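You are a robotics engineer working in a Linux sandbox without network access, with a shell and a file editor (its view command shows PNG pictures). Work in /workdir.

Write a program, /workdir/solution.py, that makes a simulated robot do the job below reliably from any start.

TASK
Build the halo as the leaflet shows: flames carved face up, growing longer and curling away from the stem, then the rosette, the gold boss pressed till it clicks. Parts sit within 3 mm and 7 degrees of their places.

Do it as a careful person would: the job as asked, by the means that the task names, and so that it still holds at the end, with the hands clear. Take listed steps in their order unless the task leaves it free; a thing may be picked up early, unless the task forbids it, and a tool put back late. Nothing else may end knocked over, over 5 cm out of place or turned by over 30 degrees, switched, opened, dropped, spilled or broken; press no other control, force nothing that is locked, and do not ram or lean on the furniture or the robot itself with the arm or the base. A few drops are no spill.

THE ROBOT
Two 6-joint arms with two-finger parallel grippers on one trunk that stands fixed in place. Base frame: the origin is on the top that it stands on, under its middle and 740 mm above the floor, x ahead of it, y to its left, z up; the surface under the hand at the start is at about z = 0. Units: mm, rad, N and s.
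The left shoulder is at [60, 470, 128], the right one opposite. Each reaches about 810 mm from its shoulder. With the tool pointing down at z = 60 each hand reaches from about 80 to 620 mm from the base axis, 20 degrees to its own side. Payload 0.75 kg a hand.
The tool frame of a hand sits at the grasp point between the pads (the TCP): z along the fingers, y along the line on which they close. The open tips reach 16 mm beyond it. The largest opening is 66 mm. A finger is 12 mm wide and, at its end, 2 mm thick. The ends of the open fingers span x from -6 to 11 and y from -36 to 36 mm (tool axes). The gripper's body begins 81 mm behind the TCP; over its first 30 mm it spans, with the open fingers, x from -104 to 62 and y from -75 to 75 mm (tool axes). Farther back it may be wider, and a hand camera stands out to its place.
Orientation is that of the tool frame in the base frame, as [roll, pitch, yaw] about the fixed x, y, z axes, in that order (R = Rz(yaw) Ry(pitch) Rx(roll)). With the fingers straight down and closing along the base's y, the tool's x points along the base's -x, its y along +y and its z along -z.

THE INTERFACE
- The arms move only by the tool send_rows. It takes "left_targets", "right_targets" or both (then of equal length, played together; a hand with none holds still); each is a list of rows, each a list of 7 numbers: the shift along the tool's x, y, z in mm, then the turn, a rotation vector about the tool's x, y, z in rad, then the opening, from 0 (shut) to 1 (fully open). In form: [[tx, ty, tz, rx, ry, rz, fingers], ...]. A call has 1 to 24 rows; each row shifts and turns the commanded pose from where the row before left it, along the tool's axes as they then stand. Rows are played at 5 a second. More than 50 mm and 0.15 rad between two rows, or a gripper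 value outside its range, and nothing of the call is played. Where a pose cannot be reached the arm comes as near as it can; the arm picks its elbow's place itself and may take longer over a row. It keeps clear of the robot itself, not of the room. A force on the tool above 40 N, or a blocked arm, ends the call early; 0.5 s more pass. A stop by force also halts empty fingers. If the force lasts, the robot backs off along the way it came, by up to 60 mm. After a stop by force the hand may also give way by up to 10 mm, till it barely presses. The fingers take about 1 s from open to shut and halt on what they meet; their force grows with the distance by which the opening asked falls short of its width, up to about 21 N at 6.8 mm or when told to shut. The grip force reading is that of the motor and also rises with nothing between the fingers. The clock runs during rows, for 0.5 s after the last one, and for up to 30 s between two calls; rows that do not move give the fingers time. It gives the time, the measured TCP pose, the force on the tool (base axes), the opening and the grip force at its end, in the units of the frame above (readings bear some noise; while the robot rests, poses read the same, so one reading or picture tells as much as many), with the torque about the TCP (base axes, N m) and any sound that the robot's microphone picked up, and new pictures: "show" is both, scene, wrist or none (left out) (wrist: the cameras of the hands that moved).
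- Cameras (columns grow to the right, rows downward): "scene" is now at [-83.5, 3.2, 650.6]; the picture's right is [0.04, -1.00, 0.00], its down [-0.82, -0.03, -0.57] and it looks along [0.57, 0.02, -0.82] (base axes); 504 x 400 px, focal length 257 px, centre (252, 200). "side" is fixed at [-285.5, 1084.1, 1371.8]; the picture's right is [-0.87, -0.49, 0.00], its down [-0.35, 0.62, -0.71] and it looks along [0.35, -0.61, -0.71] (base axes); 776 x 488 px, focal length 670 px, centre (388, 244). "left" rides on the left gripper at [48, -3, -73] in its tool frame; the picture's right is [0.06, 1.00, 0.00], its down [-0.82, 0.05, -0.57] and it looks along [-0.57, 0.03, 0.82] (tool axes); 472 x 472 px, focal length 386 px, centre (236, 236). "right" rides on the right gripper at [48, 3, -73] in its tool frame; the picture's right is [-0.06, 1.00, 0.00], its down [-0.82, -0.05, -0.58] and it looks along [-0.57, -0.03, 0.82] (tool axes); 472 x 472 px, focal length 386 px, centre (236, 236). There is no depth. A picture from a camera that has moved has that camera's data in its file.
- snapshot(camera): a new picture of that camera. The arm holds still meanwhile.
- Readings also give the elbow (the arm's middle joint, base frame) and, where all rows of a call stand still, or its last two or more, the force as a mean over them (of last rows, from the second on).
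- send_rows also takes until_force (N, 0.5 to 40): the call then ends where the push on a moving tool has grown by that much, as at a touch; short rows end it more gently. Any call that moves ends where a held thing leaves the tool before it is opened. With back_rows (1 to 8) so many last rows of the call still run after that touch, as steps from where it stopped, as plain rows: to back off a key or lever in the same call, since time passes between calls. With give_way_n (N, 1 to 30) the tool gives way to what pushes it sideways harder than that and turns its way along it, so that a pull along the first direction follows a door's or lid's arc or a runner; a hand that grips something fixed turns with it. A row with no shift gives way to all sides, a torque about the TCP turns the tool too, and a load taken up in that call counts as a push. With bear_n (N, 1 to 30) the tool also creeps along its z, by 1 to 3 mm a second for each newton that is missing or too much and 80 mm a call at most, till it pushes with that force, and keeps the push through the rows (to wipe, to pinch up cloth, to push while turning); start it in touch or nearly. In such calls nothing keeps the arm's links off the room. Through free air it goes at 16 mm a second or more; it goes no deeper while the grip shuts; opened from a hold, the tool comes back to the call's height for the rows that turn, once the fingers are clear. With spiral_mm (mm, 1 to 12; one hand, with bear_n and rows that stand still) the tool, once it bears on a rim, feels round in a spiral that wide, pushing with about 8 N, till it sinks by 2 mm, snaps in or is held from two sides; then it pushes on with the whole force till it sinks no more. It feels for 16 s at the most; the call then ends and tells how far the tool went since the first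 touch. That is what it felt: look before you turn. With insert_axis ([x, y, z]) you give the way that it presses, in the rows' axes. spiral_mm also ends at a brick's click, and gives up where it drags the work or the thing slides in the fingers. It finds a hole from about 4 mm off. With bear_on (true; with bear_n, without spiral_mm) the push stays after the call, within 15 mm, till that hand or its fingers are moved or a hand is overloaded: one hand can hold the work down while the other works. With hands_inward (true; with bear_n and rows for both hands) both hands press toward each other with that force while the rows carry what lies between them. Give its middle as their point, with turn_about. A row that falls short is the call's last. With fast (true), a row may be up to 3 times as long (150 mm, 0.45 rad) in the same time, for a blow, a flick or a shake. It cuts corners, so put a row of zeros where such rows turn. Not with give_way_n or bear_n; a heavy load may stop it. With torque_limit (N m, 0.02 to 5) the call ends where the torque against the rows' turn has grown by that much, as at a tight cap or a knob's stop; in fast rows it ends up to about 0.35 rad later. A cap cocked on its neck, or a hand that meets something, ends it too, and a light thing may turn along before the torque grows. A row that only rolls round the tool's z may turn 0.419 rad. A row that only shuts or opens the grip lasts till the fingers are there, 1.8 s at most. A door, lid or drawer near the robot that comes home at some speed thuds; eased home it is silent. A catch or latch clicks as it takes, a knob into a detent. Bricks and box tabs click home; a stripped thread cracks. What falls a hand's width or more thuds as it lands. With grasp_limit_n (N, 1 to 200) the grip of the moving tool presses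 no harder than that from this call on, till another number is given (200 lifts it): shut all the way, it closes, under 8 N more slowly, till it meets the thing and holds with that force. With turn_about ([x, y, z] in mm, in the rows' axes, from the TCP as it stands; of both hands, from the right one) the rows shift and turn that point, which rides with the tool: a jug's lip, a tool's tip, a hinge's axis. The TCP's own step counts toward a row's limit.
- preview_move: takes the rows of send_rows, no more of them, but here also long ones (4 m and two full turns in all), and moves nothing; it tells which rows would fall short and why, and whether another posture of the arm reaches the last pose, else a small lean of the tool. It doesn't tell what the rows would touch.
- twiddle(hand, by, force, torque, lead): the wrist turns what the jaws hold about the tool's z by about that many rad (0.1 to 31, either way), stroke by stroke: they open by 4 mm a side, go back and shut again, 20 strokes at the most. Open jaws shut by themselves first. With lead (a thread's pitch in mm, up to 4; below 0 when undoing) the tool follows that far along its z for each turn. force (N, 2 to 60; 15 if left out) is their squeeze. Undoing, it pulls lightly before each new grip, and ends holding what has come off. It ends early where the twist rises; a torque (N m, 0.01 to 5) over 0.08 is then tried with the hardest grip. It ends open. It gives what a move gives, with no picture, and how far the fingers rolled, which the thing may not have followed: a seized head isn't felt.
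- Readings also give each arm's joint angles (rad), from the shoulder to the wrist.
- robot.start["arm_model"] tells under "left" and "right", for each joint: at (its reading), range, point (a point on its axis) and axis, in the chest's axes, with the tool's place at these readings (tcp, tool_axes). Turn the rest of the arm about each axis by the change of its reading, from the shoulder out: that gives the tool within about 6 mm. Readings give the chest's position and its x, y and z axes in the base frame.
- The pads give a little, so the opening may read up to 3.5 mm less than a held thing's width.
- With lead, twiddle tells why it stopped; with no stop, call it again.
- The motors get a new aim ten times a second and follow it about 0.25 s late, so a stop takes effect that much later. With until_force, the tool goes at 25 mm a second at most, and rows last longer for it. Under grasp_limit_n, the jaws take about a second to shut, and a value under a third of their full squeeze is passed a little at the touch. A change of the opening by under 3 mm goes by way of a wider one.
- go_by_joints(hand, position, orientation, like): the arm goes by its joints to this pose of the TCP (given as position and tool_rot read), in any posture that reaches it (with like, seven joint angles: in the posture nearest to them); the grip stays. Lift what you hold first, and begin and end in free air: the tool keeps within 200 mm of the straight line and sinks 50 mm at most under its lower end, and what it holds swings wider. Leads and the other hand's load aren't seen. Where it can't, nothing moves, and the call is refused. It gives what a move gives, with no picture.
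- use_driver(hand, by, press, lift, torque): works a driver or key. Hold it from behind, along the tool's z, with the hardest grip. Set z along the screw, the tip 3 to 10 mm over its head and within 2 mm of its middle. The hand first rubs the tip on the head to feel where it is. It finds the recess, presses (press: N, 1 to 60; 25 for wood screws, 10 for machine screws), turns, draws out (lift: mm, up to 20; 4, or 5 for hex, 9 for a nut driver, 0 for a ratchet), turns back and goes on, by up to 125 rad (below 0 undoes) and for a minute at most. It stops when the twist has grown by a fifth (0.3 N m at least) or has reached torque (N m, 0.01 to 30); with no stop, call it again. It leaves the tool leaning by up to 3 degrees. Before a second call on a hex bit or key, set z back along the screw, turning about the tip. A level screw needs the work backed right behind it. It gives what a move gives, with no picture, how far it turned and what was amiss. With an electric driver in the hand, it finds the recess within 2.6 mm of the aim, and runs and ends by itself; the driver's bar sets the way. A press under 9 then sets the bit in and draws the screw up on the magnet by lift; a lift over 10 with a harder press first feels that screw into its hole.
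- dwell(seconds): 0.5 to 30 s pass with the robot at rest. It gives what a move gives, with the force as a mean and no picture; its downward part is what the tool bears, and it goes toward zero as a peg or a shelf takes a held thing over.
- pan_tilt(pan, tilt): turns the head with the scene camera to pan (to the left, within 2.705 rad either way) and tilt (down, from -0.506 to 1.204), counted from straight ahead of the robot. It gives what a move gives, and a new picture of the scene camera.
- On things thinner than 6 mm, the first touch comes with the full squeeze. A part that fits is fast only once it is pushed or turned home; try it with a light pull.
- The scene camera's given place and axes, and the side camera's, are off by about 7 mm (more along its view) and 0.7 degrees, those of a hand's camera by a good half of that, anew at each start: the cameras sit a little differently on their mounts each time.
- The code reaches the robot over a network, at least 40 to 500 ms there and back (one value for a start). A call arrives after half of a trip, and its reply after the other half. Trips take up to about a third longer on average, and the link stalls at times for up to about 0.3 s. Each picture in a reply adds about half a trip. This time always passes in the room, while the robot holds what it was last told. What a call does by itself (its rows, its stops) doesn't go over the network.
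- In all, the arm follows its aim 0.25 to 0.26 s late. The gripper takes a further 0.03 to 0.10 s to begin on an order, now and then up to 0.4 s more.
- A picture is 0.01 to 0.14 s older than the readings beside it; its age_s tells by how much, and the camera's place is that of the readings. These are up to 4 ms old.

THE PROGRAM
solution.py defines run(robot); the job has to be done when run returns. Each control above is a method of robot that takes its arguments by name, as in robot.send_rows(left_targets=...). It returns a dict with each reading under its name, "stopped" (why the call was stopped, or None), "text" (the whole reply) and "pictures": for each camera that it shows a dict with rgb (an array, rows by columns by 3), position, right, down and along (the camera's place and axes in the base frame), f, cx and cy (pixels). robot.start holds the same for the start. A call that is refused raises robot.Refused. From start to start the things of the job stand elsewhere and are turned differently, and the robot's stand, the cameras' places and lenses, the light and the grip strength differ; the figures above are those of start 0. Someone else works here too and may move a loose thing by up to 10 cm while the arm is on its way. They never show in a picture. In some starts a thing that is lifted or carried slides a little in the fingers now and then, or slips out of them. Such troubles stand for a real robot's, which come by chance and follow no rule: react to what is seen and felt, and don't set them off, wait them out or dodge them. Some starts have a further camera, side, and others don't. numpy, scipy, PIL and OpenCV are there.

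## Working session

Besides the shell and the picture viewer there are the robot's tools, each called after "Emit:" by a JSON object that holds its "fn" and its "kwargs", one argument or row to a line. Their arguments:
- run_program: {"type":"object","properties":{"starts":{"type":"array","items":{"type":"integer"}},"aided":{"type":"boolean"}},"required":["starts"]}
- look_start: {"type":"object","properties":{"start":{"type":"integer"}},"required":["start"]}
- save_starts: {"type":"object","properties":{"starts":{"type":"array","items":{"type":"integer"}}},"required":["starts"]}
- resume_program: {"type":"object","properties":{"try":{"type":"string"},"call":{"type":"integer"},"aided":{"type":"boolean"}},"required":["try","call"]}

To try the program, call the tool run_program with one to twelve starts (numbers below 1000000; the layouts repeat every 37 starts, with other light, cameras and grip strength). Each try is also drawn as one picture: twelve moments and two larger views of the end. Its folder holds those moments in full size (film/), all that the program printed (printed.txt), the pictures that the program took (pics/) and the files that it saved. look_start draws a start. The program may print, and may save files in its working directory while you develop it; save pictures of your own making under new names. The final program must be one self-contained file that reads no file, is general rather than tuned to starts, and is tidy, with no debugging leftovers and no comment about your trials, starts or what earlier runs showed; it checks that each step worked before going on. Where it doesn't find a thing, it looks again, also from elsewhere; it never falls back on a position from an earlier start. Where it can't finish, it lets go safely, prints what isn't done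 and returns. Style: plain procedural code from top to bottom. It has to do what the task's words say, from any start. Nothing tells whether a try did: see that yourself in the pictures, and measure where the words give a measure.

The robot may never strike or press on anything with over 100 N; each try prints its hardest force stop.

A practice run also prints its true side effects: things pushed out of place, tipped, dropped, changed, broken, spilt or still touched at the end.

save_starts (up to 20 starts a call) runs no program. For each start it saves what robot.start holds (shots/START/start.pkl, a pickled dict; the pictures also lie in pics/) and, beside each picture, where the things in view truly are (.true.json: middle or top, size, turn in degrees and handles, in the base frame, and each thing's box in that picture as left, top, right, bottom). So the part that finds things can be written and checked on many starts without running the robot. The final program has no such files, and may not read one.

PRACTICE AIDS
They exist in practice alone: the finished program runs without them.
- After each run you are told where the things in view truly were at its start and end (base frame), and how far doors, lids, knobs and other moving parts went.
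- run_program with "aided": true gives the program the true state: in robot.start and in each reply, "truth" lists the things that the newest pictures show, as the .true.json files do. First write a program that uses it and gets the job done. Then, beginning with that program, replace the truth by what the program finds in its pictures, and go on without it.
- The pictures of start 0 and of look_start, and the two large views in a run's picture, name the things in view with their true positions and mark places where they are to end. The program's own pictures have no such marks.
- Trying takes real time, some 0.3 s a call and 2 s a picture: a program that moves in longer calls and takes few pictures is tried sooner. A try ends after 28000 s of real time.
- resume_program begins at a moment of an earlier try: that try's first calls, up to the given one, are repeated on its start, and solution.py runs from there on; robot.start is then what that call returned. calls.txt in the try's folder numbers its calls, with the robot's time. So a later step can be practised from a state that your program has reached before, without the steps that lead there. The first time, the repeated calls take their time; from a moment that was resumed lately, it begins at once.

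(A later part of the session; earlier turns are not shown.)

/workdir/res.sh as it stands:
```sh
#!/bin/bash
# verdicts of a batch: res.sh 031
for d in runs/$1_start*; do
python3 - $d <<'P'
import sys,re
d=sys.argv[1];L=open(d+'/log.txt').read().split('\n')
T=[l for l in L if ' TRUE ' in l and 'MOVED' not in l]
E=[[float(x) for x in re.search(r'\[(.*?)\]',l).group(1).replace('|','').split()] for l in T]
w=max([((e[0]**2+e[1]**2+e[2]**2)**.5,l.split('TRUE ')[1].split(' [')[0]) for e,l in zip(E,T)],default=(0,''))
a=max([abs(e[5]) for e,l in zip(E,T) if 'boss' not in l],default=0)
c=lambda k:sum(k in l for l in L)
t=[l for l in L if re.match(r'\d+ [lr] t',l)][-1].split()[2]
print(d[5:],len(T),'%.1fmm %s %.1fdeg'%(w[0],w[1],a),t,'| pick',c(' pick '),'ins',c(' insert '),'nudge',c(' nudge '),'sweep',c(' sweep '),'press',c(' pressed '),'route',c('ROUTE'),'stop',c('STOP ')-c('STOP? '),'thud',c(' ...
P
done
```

Emit:
{"fn": "run_program", "kwargs": {
  "starts": [12,28,31,34,35,22,23,32,37,42,48,61],
  "aided": true
}}

```text
start 12: the program ran to its end; ended at 1293 s after 366 calls; force stops 0; side effects: none; picture: runs/035_start12/film.png
truly, at the start (base frame, mm): halo disc middle [334.0, -50.0, 19.0], turned -29.0 degrees; crown flame middle [196.0, -348.0, 8.0], turned 9.0 degrees; left long flame middle [119.0, 67.0, 8.0], turned 148.0 degrees; right long flame middle [131.0, -55.0, 8.0], turned 44.0 degrees; left medium flame middle [288.0, 156.0, 8.0], turned 100.0 degrees; right medium flame middle [225.0, 237.0, 8.0], turned -10.0 degrees; left short flame middle [33.0, -108.0, 8.0], turned -169.0 degrees; right short flame middle [126.0, 198.0, 8.0], turned -15.0 degrees; left tiny flame middle [512.0, 249.0, 8.0], turned -20.0 degrees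; right tiny flame middle [184.0, -168.0, 8.0], turned -24.0 degrees; lotus rosette middle [310.0, -270.0, 7.0], turned -40.0 degrees; gold boss middle [387.0, 106.0, 9.0], turned 50.0 degrees; halo leaflet middle [569.0, -60.0, 133.0], turned -90.0 degrees; bud finial middle [190.0, 400.0, 21.0], turned -90.0 degrees
truly, at the end (base frame, mm): halo disc middle [183.0, -8.0, 19.0], turned -74.0 degrees; crown flame middle [302.0, 27.0, 8.0], turned 16.0 degrees; left long flame middle [267.0, 70.0, 8.0], turned 52.0 degrees; right long flame middle [296.0, -28.0, 8.0], turned -20.0 degrees; left medium flame middle [212.0, 85.0, 8.0], turned 88.0 degrees; right medium flame middle [258.0, -70.0, 8.0], turned -56.0 degrees; left short flame middle [164.0, 66.0, 8.0], turned 124.0 degrees; right short flame middle [207.0, -81.0, 8.0], turned -91.0 degrees; left tiny flame middle [138.0, 25.0, 8.0], turned 160.0 degrees; right tiny flame middle [163.0, -61.0, 8.0], turned -127.0 degrees; lotus rosette middle [208.0, 0.0, 23.0], turned 18.0 degrees; gold boss middle [208.0, 0.0, 38.0], turned 20.0 degrees; lantern roof middle [315.0, 495.0, 32.0], turned -90.0 degrees; bud finial middle [190.0, 400.0, 21.0], turned -90.0 degrees; battery candle middle [190.0, 600.0, 31.0], turned -90.0 degrees; lantern base middle [285.0, 740.0, 20.0], turned -90.0 degrees
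The halo is built and the boss has clicked.

start 28: the program ran to its end; ended at 1496 s after 408 calls; force stops 0; side effects: none; picture: runs/035_start28/film.png
truly, at the start (base frame, mm): halo disc middle [295.0, 1.0, 19.0], turned -96.0 degrees; crown flame middle [279.0, -342.0, 8.0], turned 96.0 degrees; left long flame middle [242.0, 168.0, 8.0], turned -42.0 degrees; right long flame middle [457.0, -348.0, 8.0], turned -163.0 degrees; left medium flame middle [425.0, 255.0, 8.0], turned -105.0 degrees; right medium flame middle [161.0, 341.0, 8.0], turned 50.0 degrees; left short flame middle [298.0, -160.0, 8.0], turned -166.0 degrees; right short flame middle [334.0, 129.0, 8.0], turned 174.0 degrees; left tiny flame middle [450.0, 152.0, 8.0], turned 10.0 degrees; right tiny flame middle [436.0, -139.0, 8.0], turned -98.0 degrees; lotus rosette middle [207.0, -178.0, 7.0], turned -52.0 degrees; gold boss middle [456.0, 13.0, 9.0], turned 177.0 degrees; halo leaflet middle [601.0, -3.0, 133.0], turned -90.0 degrees
truly, at the end (base frame, mm): halo disc middle [173.0, 1.0, 19.0], turned -71.0 degrees; crown flame middle [290.0, 42.0, 8.0], turned 19.0 degrees; left long flame middle [253.0, 83.0, 8.0], turned 55.0 degrees; right long flame middle [286.0, -13.0, 8.0], turned -17.0 degrees; left medium flame middle [197.0, 96.0, 8.0], turned 91.0 degrees; right medium flame middle [250.0, -57.0, 8.0], turned -53.0 degrees; left short flame middle [150.0, 75.0, 8.0], turned 127.0 degrees; right short flame middle [200.0, -70.0, 8.0], turned -89.0 degrees; left tiny flame middle [126.0, 33.0, 8.0], turned 163.0 degrees; right tiny flame middle [156.0, -52.0, 8.0], turned -125.0 degrees; lotus rosette middle [197.0, 10.0, 23.0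], turned -25.0 degrees; gold boss middle [197.0, 10.0, 38.0], turned 105.0 degrees; bud finial middle [240.0, 450.0, 21.0], turned -90.0 degrees; lantern roof middle [365.0, 545.0, 32.0], turned -90.0 degrees; battery candle middle [240.0, 650.0, 31.0], turned -90.0 degrees; lantern base middle [335.0, 790.0, 20.0], turned -90.0 degrees
The halo is built and the boss has clicked.

start 31: the program ran to its end; ended at 1372 s after 413 calls; force stops 0; side effects: none; picture: runs/035_start31/film.png
truly, at the start (base frame, mm): halo disc middle [218.0, -30.0, 19.0], turned -146.0 degrees; crown flame middle [278.0, -466.0, 8.0], turned -70.0 degrees; left long flame middle [416.0, 77.0, 8.0], turned -36.0 degrees; right long flame middle [583.0, -321.0, 8.0], turned -127.0 degrees; left medium flame middle [323.0, 402.0, 8.0], turned 17.0 degrees; right medium flame middle [337.0, 203.0, 8.0], turned 159.0 degrees; left short flame middle [273.0, -333.0, 8.0], turned -149.0 degrees; right short flame middle [281.0, 125.0, 8.0], turned -167.0 degrees; left tiny flame middle [435.0, 264.0, 8.0], turned -18.0 degrees; right tiny flame middle [300.0, -239.0, 8.0], turned -7.0 degrees; lotus rosette middle [371.0, -491.0, 7.0], turned 164.0 degrees; gold boss middle [356.0, 305.0, 9.0], turned -90.0 degrees; lantern roof middle [365.0, 545.0, 32.0], turned -90.0 degrees; bud finial middle [240.0, 450.0, 21.0], turned -90.0 degrees; battery candle middle [240.0, 650.0, 31.0], turned -90.0 degrees; lantern base middle [335.0, 790.0, 20.0], turned -90.0 degrees
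truly, at the end (base frame, mm): halo disc middle [230.0, -8.0, 19.0], turned 73.0 degrees; crown flame middle [111.0, 28.0, 8.0], turned 163.0 degrees; left long flame middle [117.0, -27.0, 8.0], turned -160.0 degrees; right long flame middle [147.0, 70.0, 8.0], turned 127.0 degrees; left medium flame middle [154.0, -70.0, 8.0], turned -124.0 degrees; right medium flame middle [202.0, 85.0, 8.0], turned 91.0 degrees; left short flame middle [205.0, -81.0, 8.0], turned -88.0 degrees; right short flame middle [250.0, 66.0, 8.0], turned 55.0 degrees; left tiny flame middle [249.0, -61.0, 8.0], turned -54.0 degrees; right tiny flame middle [275.0, 25.0, 8.0], turned 18.0 degrees; lotus rosette middle [205.0, 0.0, 23.0], turned -107.0 degrees; gold boss middle [205.0, 0.0, 38.0], turned -124.0 degrees; bud finial middle [240.0, 450.0, 21.0], turned -90.0 degrees; lantern roof middle [365.0, 545.0, 32.0], turned -90.0 degrees; battery candle middle [240.0, 650.0, 31.0], turned -90.0 degrees; lantern base middle [335.0, 790.0, 20.0], turned -90.0 degrees
The halo is built and the boss has clicked.

start 34: the program ran to its end; ended at 1444 s after 406 calls; force stops 0; side effects: none; picture: runs/035_start34/film.png
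truly, at the start (base frame, mm): halo disc middle [224.0, -45.0, 19.0], turned -105.0 degrees; crown flame middle [117.0, -320.0, 8.0], turned 85.0 degrees; left long flame middle [372.0, 121.0, 8.0], turned 159.0 degrees; right long flame middle [241.0, -349.0, 8.0], turned 155.0 degrees; left medium flame middle [149.0, 180.0, 8.0], turned -132.0 degrees; right medium flame middle [250.0, 118.0, 8.0], turned 87.0 degrees; left short flame middle [382.0, -256.0, 8.0], turned 91.0 degrees; right short flame middle [368.0, 230.0, 8.0], turned -91.0 degrees; left tiny flame middle [381.0, -16.0, 8.0], turned 101.0 degrees; right tiny flame middle [176.0, -230.0, 8.0], turned -167.0 degrees; lotus rosette middle [350.0, -469.0, 7.0], turned 60.0 degrees; gold boss middle [405.0, -127.0, 9.0], turned -13.0 degrees; halo leaflet middle [557.0, -99.0, 133.0], turned -93.0 degrees
truly, at the end (base frame, mm): halo disc middle [208.0, -26.0, 19.0], turned 38.0 degrees; crown flame middle [131.0, 71.0, 8.0], turned 128.0 degrees; left long flame middle [105.0, 23.0, 8.0], turned 165.0 degrees; right long flame middle [185.0, 85.0, 8.0], turned 92.0 degrees; left medium flame middle [111.0, -34.0, 8.0], turned -159.0 degrees; right medium flame middle [238.0, 66.0, 8.0], turned 56.0 degrees; left short flame middle [146.0, -72.0, 8.0], turned -123.0 degrees; right short flame middle [267.0, 22.0, 8.0], turned 20.0 degrees; left tiny flame middle [193.0, -81.0, 8.0], turned -88.0 degrees; right tiny flame middle [264.0, -26.0, 8.0], turned -17.0 degrees; lotus rosette middle [192.0, -6.0, 23.0], turned 129.0 degrees; gold boss middle [192.0, -6.0, 38.0], turned 16.0 degrees; lantern roof middle [315.0, 495.0, 32.0], turned -90.0 degrees; bud finial middle [190.0, 400.0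, 21.0], turned -90.0 degrees; battery candle middle [190.0, 600.0, 31.0], turned -90.0 degrees; lantern base middle [285.0, 740.0, 20.0], turned -90.0 degrees
The halo is built and the boss has clicked.

start 35: the program ran to its end; ended at 1644 s after 458 calls; force stops 0; side effects: none; picture: runs/035_start35/film.png
truly, at the start (base frame, mm): halo disc middle [133.0, -112.0, 19.0], turned 91.0 degrees; crown flame middle [372.0, -534.0, 8.0], turned -179.0 degrees; left long flame middle [464.0, -4.0, 8.0], turned -162.0 degrees; right long flame middle [325.0, -265.0, 8.0], turned 88.0 degrees; left medium flame middle [222.0, 19.0, 8.0], turned -114.0 degrees; right medium flame middle [579.0, 51.0, 8.0], turned 179.0 degrees; left short flame middle [379.0, -358.0, 8.0], turned -176.0 degrees; right short flame middle [366.0, 20.0, 8.0], turned 66.0 degrees; left tiny flame middle [451.0, -86.0, 8.0], turned 130.0 degrees; right tiny flame middle [288.0, -165.0, 8.0], turned -133.0 degrees; lotus rosette middle [131.0, -237.0, 7.0], turned 37.0 degrees; gold boss middle [181.0, 205.0, 9.0], turned 12.0 degrees; lantern base middle [335.0, 590.0, 20.0], turned -90.0 degrees; lantern roof middle [365.0, 345.0, 32.0], turned -90.0 degrees; battery candle middle [240.0, 450.0, 31.0], turned -90.0 degrees; lantern leaflet middle [619.0, 590.0, 133.0], turned -90.0 degrees
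truly, at the end (base frame, mm): halo disc middle [187.0, -12.0, 19.0], turned -36.0 degrees; crown flame middle [259.0, 89.0, 8.0], turned 54.0 degrees; left long flame middle [205.0, 101.0, 8.0], turned 90.0 degrees; right long flame middle [288.0, 42.0, 8.0], turned 18.0 degrees; left medium flame middle [153.0, 80.0, 8.0], turned 126.0 degrees; right medium flame middle [284.0, -15.0, 8.0], turned -18.0 degrees; left short flame middle [126.0, 35.0, 8.0], turned 162.0 degrees; right short flame middle [250.0, -55.0, 8.0], turned -54.0 degrees; left tiny flame middle [131.0, -13.0, 8.0], turned -162.0 degrees; right tiny flame middle [203.0, -66.0, 8.0], turned -90.0 degrees; lotus rosette middle [202.0, 9.0, 23.0], turned 54.0 degrees; gold boss middle [202.0, 9.0, 38.0], turned 4.0 degrees; battery candle middle [240.0, 450.0, 31.0], turned -90.0 degrees; lantern roof middle [365.0, 345.0, 32.0], turned -90.0 degrees; lantern base middle [335.0, 590.0, 20.0], turned -90.0 degrees; bud finial middle [240.0, 250.0, 21.0], turned -90.0 degrees
The halo is built and the boss has clicked.

start 22: the program ran to its end; ended at 1331 s after 370 calls; force stops 0; side effects: none; picture: runs/035_start22/film.png
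truly, at the start (base frame, mm): halo disc middle [358.0, 7.0, 19.0], turned 151.0 degrees; crown flame middle [543.0, -388.0, 8.0], turned -19.0 degrees; left long flame middle [191.0, 104.0, 8.0], turned -48.0 degrees; right long flame middle [409.0, -190.0, 8.0], turned 99.0 degrees; left medium flame middle [317.0, 222.0, 8.0], turned -85.0 degrees; right medium flame middle [416.0, 194.0, 8.0], turned -70.0 degrees; left short flame middle [116.0, -103.0, 8.0], turned -158.0 degrees; right short flame middle [205.0, 230.0, 8.0], turned 101.0 degrees; left tiny flame middle [399.0, 371.0, 8.0], turned -78.0 degrees; right tiny flame middle [318.0, -219.0, 8.0], turned -47.0 degrees; lotus rosette middle [515.0, -237.0, 7.0], turned 160.0 degrees; gold boss middle [186.0, -33.0, 9.0], turned 53.0 degrees; halo leaflet middle [619.0, 51.0, 133.0], turned -89.0 degrees
truly, at the end (base frame, mm): halo disc middle [186.0, -7.0, 19.0], turned -74.0 degrees; crown flame middle [305.0, 28.0, 8.0], turned 16.0 degrees; left long flame middle [270.0, 71.0, 8.0], turned 52.0 degrees; right long flame middle [298.0, -26.0, 8.0], turned -20.0 degrees; left medium flame middle [215.0, 86.0, 8.0], turned 89.0 degrees; right medium flame middle [261.0, -69.0, 8.0], turned -57.0 degrees; left short flame middle [166.0, 67.0, 8.0], turned 125.0 degrees; right short flame middle [210.0, -79.0, 8.0], turned -92.0 degrees; left tiny flame middle [141.0, 27.0, 8.0], turned 161.0 degrees; right tiny flame middle [166.0, -59.0, 8.0], turned -127.0 degrees; lotus rosette middle [211.0, 1.0, 23.0], turned -118.0 degrees; gold boss middle [211.0, 1.0, 38.0], turned 123.0 degrees; bud finial middle [240.0, 450.0, 21.0], turned -90.0 degrees; lantern roof middle [365.0, 545.0, 32.0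], turned -90.0 degrees; battery candle middle [240.0, 650.0, 31.0], turned -90.0 degrees; lantern base middle [335.0, 790.0, 20.0], turned -90.0 degrees
The halo is built and the boss has clicked.

start 23: the program ran to its end; ended at 2897 s after 805 calls; force stops 0; side effects: none; picture: runs/035_start23/film.png
truly, at the start (base frame, mm): halo disc middle [390.0, -55.0, 19.0], turned 9.0 degrees; crown flame middle [174.0, -81.0, 8.0], turned -158.0 degrees; left long flame middle [184.0, 96.0, 8.0], turned 0.0 degrees; right long flame middle [184.0, -3.0, 8.0], turned -4.0 degrees; left medium flame middle [295.0, 170.0, 8.0], turned -1.0 degrees; right medium flame middle [288.0, 88.0, 8.0], turned 13.0 degrees; left short flame middle [328.0, -350.0, 8.0], turned -119.0 degrees; right short flame middle [433.0, 277.0, 8.0], turned -49.0 degrees; left tiny flame middle [372.0, 383.0, 8.0], turned -91.0 degrees; right tiny flame middle [270.0, -159.0, 8.0], turned 98.0 degrees; lotus rosette middle [517.0, -371.0, 7.0], turned -33.0 degrees; gold boss middle [164.0, 263.0, 9.0], turned -78.0 degrees; halo leaflet middle [619.0, -10.0, 133.0], turned -90.0 degrees
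truly, at the end (base frame, mm): halo disc middle [188.0, 12.0, 19.0], turned -138.0 degrees; crown flame middle [362.0, -219.0, 8.0], turned 48.0 degrees; left long flame middle [342.0, 246.0, 8.0], turned -39.0 degrees; right long flame middle [140.0, -205.0, 8.0], turned 74.0 degrees; left medium flame middle [295.0, 170.0, 8.0], turned -1.0 degrees; right medium flame middle [288.0, 90.0, 8.0], turned 12.0 degrees; left short flame middle [328.0, -350.0, 8.0], turned -119.0 degrees; right short flame middle [433.0, 277.0, 8.0], turned -49.0 degrees; left tiny flame middle [372.0, 383.0, 8.0], turned -91.0 degrees; right tiny flame middle [270.0, -159.0, 8.0], turned 98.0 degrees; lotus rosette middle [517.0, -371.0, 7.0], turned -33.0 degrees; gold boss middle [164.0, 263.0, 9.0], turned -78.0 degrees; bud finial middle [240.0, 450.0, 21.0], turned -90.0 degrees; lantern roof middle [365.0, 545.0, 32.0], turned -90.0 degrees; battery candle middle [240.0, 650.0, 31.0], turned -90.0 degrees; lantern base middle [335.0, 790.0, 20.0], turned -90.0 degrees
Not done: crown flame, left long flame, right long flame, left medium flame, right medium flame, left short flame, right short flame, left tiny flame, right tiny flame, rosette, boss

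start 32: the program ran to its end; ended at 1376 s after 409 calls; force stops 0; side effects: none; picture: runs/035_start32/film.png
truly, at the start (base frame, mm): halo disc middle [176.0, 41.0, 19.0], turned 162.0 degrees; crown flame middle [251.0, -396.0, 8.0], turned -47.0 degrees; left long flame middle [447.0, 248.0, 8.0], turned -139.0 degrees; right long flame middle [402.0, -196.0, 8.0], turned 3.0 degrees; left medium flame middle [439.0, -3.0, 8.0], turned -125.0 degrees; right medium flame middle [349.0, 14.0, 8.0], turned 174.0 degrees; left short flame middle [111.0, -197.0, 8.0], turned -55.0 degrees; right short flame middle [329.0, 239.0, 8.0], turned -43.0 degrees; left tiny flame middle [469.0, 380.0, 8.0], turned -85.0 degrees; right tiny flame middle [449.0, -94.0, 8.0], turned 9.0 degrees; lotus rosette middle [424.0, -380.0, 7.0], turned 52.0 degrees; gold boss middle [228.0, 342.0, 9.0], turned -54.0 degrees; halo leaflet middle [619.0, -10.0, 133.0], turned -90.0 degrees
truly, at the end (base frame, mm): halo disc middle [190.0, -14.0, 19.0], turned -38.0 degrees; crown flame middle [266.0, 84.0, 8.0], turned 52.0 degrees; left long flame middle [213.0, 98.0, 8.0], turned 88.0 degrees; right long flame middle [293.0, 36.0, 8.0], turned 16.0 degrees; left medium flame middle [160.0, 79.0, 8.0], turned 124.0 degrees; right medium flame middle [287.0, -20.0, 8.0], turned -20.0 degrees; left short flame middle [131.0, 35.0, 8.0], turned 160.0 degrees; right short flame middle [252.0, -59.0, 8.0], turned -56.0 degrees; left tiny flame middle [134.0, -13.0, 8.0], turned -163.0 degrees; right tiny flame middle [205.0, -68.0, 8.0], turned -92.0 degrees; lotus rosette middle [206.0, 7.0, 23.0], turned 97.0 degrees; gold boss middle [206.0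, 7.0, 38.0], turned -97.0 degrees; bud finial middle [240.0, 450.0, 21.0], turned -90.0 degrees; lantern roof middle [365.0, 545.0, 32.0], turned -90.0 degrees; battery candle middle [240.0, 650.0, 31.0], turned -90.0 degrees; lantern base middle [335.0, 790.0, 20.0], turned -90.0 degrees
The halo is built and the boss has clicked.

start 37: the program ran to its end; ended at 1114 s after 291 calls; force stops 0; side effects: none; picture: runs/035_start37/film.png
truly, at the start (base frame, mm): halo disc middle [376.0, -36.0, 19.0], turned -89.0 degrees; crown flame middle [186.0, -173.0, 8.0], turned -125.0 degrees; left long flame middle [385.0, 131.0, 8.0], turned 155.0 degrees; right long flame middle [543.0, -360.0, 8.0], turned -121.0 degrees; left medium flame middle [147.0, 108.0, 8.0], turned 78.0 degrees; right medium flame middle [210.0, 351.0, 8.0], turned -70.0 degrees; left short flame middle [346.0, -247.0, 8.0], turned 21.0 degrees; right short flame middle [413.0, 258.0, 8.0], turned 99.0 degrees; left tiny flame middle [228.0, 92.0, 8.0], turned -72.0 degrees; right tiny flame middle [357.0, -359.0, 8.0], turned 19.0 degrees; lotus rosette middle [232.0, -43.0, 7.0], turned 48.0 degrees; gold boss middle [439.0, 322.0, 9.0], turned -112.0 degrees; halo leaflet middle [616.0, 0.0, 133.0], turned -91.0 degrees
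truly, at the end (base frame, mm): halo disc middle [172.0, -6.0, 19.0], turned -74.0 degrees; crown flame middle [292.0, 28.0, 8.0], turned 17.0 degrees; left long flame middle [257.0, 70.0, 8.0], turned 51.0 degrees; right long flame middle [284.0, -27.0, 8.0], turned -21.0 degrees; left medium flame middle [189.0, 88.0, 13.0], turned 41.0 degrees; right medium flame middle [210.0, 351.0, 8.0], turned -70.0 degrees; left short flame middle [346.0, -247.0, 8.0], turned 21.0 degrees; right short flame middle [413.0, 258.0, 8.0], turned 99.0 degrees; left tiny flame middle [289.0, 192.0, 8.0], turned -51.0 degrees; right tiny flame middle [357.0, -359.0, 8.0], turned 19.0 degrees; lotus rosette middle [286.0, -189.0, 7.0], turned 96.0 degrees; gold boss middle [439.0, 322.0, 9.0], turned -112.0 degrees; bud finial middle [240.0, 450.0, 21.0], turned -90.0 degrees; lantern roof middle [365.0, 545.0, 32.0], turned -90.0 degrees; battery candle middle [240.0, 650.0, 31.0], turned -90.0 degrees; lantern base middle [335.0, 790.0, 20.0], turned -90.0 degrees
Not done: left medium flame, right medium flame, left short flame, right short flame, left tiny flame, right tiny flame, rosette, boss

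start 42: the program ran to its end; ended at 1410 s after 365 calls; force stops 0; side effects: none; picture: runs/035_start42/film.png
truly, at the start (base frame, mm): halo disc middle [319.0, -10.0, 19.0], turned -90.0 degrees; crown flame middle [443.0, -141.0, 8.0], turned -166.0 degrees; left long flame middle [389.0, 144.0, 8.0], turned -36.0 degrees; right long flame middle [263.0, -394.0, 8.0], turned 9.0 degrees; left medium flame middle [467.0, 277.0, 8.0], turned 147.0 degrees; right medium flame middle [336.0, -132.0, 8.0], turned -78.0 degrees; left short flame middle [408.0, -227.0, 8.0], turned -90.0 degrees; right short flame middle [256.0, 113.0, 8.0], turned 105.0 degrees; left tiny flame middle [345.0, 350.0, 8.0], turned -119.0 degrees; right tiny flame middle [160.0, -104.0, 8.0], turned 22.0 degrees; lotus rosette middle [328.0, -233.0, 7.0], turned -62.0 degrees; gold boss middle [471.0, 96.0, 9.0], turned 167.0 degrees; halo leaflet middle [617.0, 9.0, 133.0], turned -90.0 degrees
truly, at the end (base frame, mm): halo disc middle [220.0, -22.0, 19.0], turned 71.0 degrees; crown flame middle [103.0, 19.0, 8.0], turned 160.0 degrees; left long flame middle [107.0, -36.0, 8.0], turned -164.0 degrees; right long flame middle [140.0, 60.0, 8.0], turned 124.0 degrees; left medium flame middle [143.0, -81.0, 8.0], turned -127.0 degrees; right medium flame middle [196.0, 72.0, 8.0], turned 89.0 degrees; left short flame middle [193.0, -94.0, 8.0], turned -91.0 degrees; right short flame middle [243.0, 51.0, 8.0], turned 53.0 degrees; left tiny flame middle [238.0, -75.0, 8.0], turned -55.0 degrees; right tiny flame middle [267.0, 9.0, 8.0], turned 17.0 degrees; lotus rosette middle [196.0, -13.0, 23.0], turned -19.0 degrees; gold boss middle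 [196.0, -13.0, 38.0], turned 140.0 degrees; bud finial middle [240.0, 450.0, 21.0], turned -90.0 degrees; lantern roof middle [365.0, 545.0, 32.0], turned -90.0 degrees; battery candle middle [240.0, 650.0, 31.0], turned -90.0 degrees; lantern base middle [335.0, 790.0, 20.0], turned -90.0 degrees
The halo is built and the boss has clicked.

start 48: the program ran to its end; ended at 1469 s after 432 calls; force stops 0; side effects: none; picture: runs/035_start48/film.png
truly, at the start (base frame, mm): halo disc middle [390.0, -2.0, 19.0], turned -102.0 degrees; crown flame middle [291.0, -476.0, 8.0], turned 174.0 degrees; left long flame middle [385.0, 183.0, 8.0], turned 135.0 degrees; right long flame middle [148.0, -67.0, 8.0], turned -35.0 degrees; left medium flame middle [573.0, 267.0, 8.0], turned -45.0 degrees; right medium flame middle [364.0, 372.0, 8.0], turned 175.0 degrees; left short flame middle [349.0, -193.0, 8.0], turned -100.0 degrees; right short flame middle [487.0, 325.0, 8.0], turned -82.0 degrees; left tiny flame middle [362.0, 302.0, 8.0], turned 89.0 degrees; right tiny flame middle [250.0, -146.0, 8.0], turned 63.0 degrees; lotus rosette middle [81.0, -213.0, 7.0], turned 144.0 degrees; gold boss middle [239.0, 98.0, 9.0], turned -104.0 degrees; halo leaflet middle [609.0, -7.0, 133.0], turned -90.0 degrees; bud finial middle [240.0, 450.0, 21.0], turned -90.0 degrees
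truly, at the end (base frame, mm): halo disc middle [209.0, -30.0, 19.0], turned -2.0 degrees; crown flame middle [214.0, 94.0, 8.0], turned 88.0 degrees; left long flame middle [163.0, 74.0, 8.0], turned 123.0 degrees; right long flame middle [264.0, 70.0, 8.0], turned 52.0 degrees; left medium flame middle [131.0, 28.0, 8.0], turned 159.0 degrees; right medium flame middle [292.0, 21.0, 8.0], turned 16.0 degrees; left short flame middle [133.0, -25.0, 8.0], turned -165.0 degrees; right short flame middle [286.0, -31.0, 8.0], turned -20.0 degrees; left tiny flame middle [163.0, -62.0, 8.0], turned -128.0 degrees; right tiny flame middle [253.0, -66.0, 8.0], turned -56.0 degrees; lotus rosette middle [210.0, -4.0, 23.0], turned 133.0 degrees; gold boss middle [210.0, -4.0, 38.0], turned -170.0 degrees; bud finial middle [240.0, 450.0, 21.0], turned -90.0 degrees; lantern roof middle [365.0, 545.0, 32.0], turned -90.0 degrees; battery candle middle [240.0, 650.0, 31.0], turned -90.0 degrees; lantern base middle [335.0, 790.0, 20.0], turned -90.0 degrees
The halo is built and the boss has clicked.

start 61: the program ran to its end; ended at 1435 s after 407 calls; force stops 0; side effects: none; picture: runs/035_start61/film.png
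truly, at the start (base frame, mm): halo disc middle [230.0, -18.0, 19.0], turned -52.0 degrees; crown flame middle [264.0, -248.0, 8.0], turned -145.0 degrees; left long flame middle [179.0, 311.0, 8.0], turned -88.0 degrees; right long flame middle [434.0, -301.0, 8.0], turned -78.0 degrees; left medium flame middle [370.0, 272.0, 8.0], turned -138.0 degrees; right medium flame middle [183.0, 173.0, 8.0], turned -24.0 degrees; left short flame middle [338.0, -360.0, 8.0], turned 126.0 degrees; right short flame middle [278.0, 296.0, 8.0], turned -149.0 degrees; left tiny flame middle [401.0, 91.0, 8.0], turned 60.0 degrees; right tiny flame middle [453.0, -149.0, 8.0], turned 11.0 degrees; lotus rosette middle [432.0, -51.0, 7.0], turned 134.0 degrees; gold boss middle [302.0, 144.0, 9.0], turned -9.0 degrees; halo leaflet middle [602.0, 73.0, 133.0], turned -90.0 degrees
truly, at the end (base frame, mm): halo disc middle [182.0, -5.0, 19.0], turned -72.0 degrees; crown flame middle [300.0, 33.0, 8.0], turned 18.0 degrees; left long flame middle [264.0, 75.0, 8.0], turned 54.0 degrees; right long flame middle [295.0, -22.0, 8.0], turned -18.0 degrees; left medium flame middle [209.0, 89.0, 8.0], turned 91.0 degrees; right medium flame middle [259.0, -65.0, 8.0], turned -54.0 degrees; left short flame middle [161.0, 69.0, 8.0], turned 126.0 degrees; right short flame middle [208.0, -77.0, 8.0], turned -90.0 degrees; left tiny flame middle [136.0, 27.0, 8.0], turned 162.0 degrees; right tiny flame middle [164.0, -58.0, 8.0], turned -126.0 degrees; lotus rosette middle [207.0, 3.0, 23.0], turned 153.0 degrees; gold boss middle [207.0, 3.0, 38.0], turned -22.0 degrees; bud finial middle [240.0, 450.0, 21.0], turned -90.0 degrees; lantern roof middle [365.0, 545.0, 32.0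], turned -90.0 degrees; battery candle middle [240.0, 650.0, 31.0], turned -90.0 degrees; lantern base middle [335.0, 790.0, 20.0], turned -90.0 degrees
The halo is built and the boss has clicked.
```

```bash
cd /workdir; bash res.sh 035; wc -l p/*.py; ls runs | tail -15
```

```text
035_start12 11 1.0mm left medium flame 2.0deg t1293 | pick 14 ins 12 nudge 0 sweep 0 press 0 route 0 stop -1 thud 0 pop 0 [] The halo is built and the boss has clicked.
035_start22 11 2.0mm right long flame 1.0deg t1330 | pick 14 ins 13 nudge 0 sweep 0 press 1 route 0 stop -1 thud 0 pop 0 [] The halo is built and the boss has clicked.
035_start23 11 479.2mm rosette 179.0deg t2897 | pick 19 ins 42 nudge 0 sweep 0 press 0 route 0 stop 1 thud 0 pop 0 [] hort flame, left tiny flame, right tiny flame, rosette, boss
035_start28 11 1.4mm left medium flame 1.0deg t1496 | pick 19 ins 11 nudge 0 sweep 0 press 1 route 0 stop 0 thud 0 pop 0 [] The halo is built and the boss has clicked.
035_start31 11 0.9mm right long flame 1.0deg t1372 | pick 16 ins 13 nudge 1 sweep 0 press 2 route 0 stop -1 thud 0 pop 0 [] The halo is built and the boss has clicked.
035_start32 11 1.0mm right medium flame 1.0deg t1376 | pick 16 ins 16 nudge 0 sweep 0 press 3 route 0 stop -1 thud 0 pop 0 [] The halo is built and the boss has clicked.
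035_start34 11 1.3mm right long flame 1.0deg t1443 | pick 15 ins 15 nudge 0 sweep 0 press 0 route 0 stop -1 thud 0 pop 0 [] The halo is built and the boss has clicked.
035_start35 11 1.2mm right long flame 0.0deg t1644 | pick 20 ins 16 nudge 0 sweep 0 press 2 route 0 stop -1 thud 0 pop 0 [] The halo is built and the boss has clicked.
035_start37 11 423.8mm right medium flame 169.0deg t1114 | pick 15 ins 5 nudge 6 sweep 0 press 0 route 0 stop 1 thud 0 pop 0 [] hort flame, left tiny flame, right tiny flame, rosette, boss
035_start42 11 1.1mm right medium flame 1.0deg t1410 | pick 14 ins 11 nudge 0 sweep 0 press 4 route 0 stop -1 thud 0 pop 0 [] The halo is built and the boss has clicked.
035_start48 11 1.2mm left long flame 1.0deg t1469 | pick 20 ins 12 nudge 0 sweep 0 press 2 route 0 stop 1 thud 0 pop 0 [] The halo is built and the boss has clicked.
035_start61 11 0.6mm left medium flame 1.0deg t1434 | pick 16 ins 15 nudge 0 sweep 0 press 3 route 0 stop -1 thud 0 pop 0 [] The halo is built and the boss has clicked.
  238 p/a_base.py
  260 p/b_arm.py
  347 p/c_see.py
  316 p/d_find.py
   56 p/dbg.py
  165 p/e_plan.py
  524 p/f_job.py
 1906 total
034_start17
034_start23
034_start5
035_start12
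035_start22
035_start23
035_start28
035_start31
035_start32
035_start34
035_start35
035_start37
035_start42
035_start48
035_start61
```

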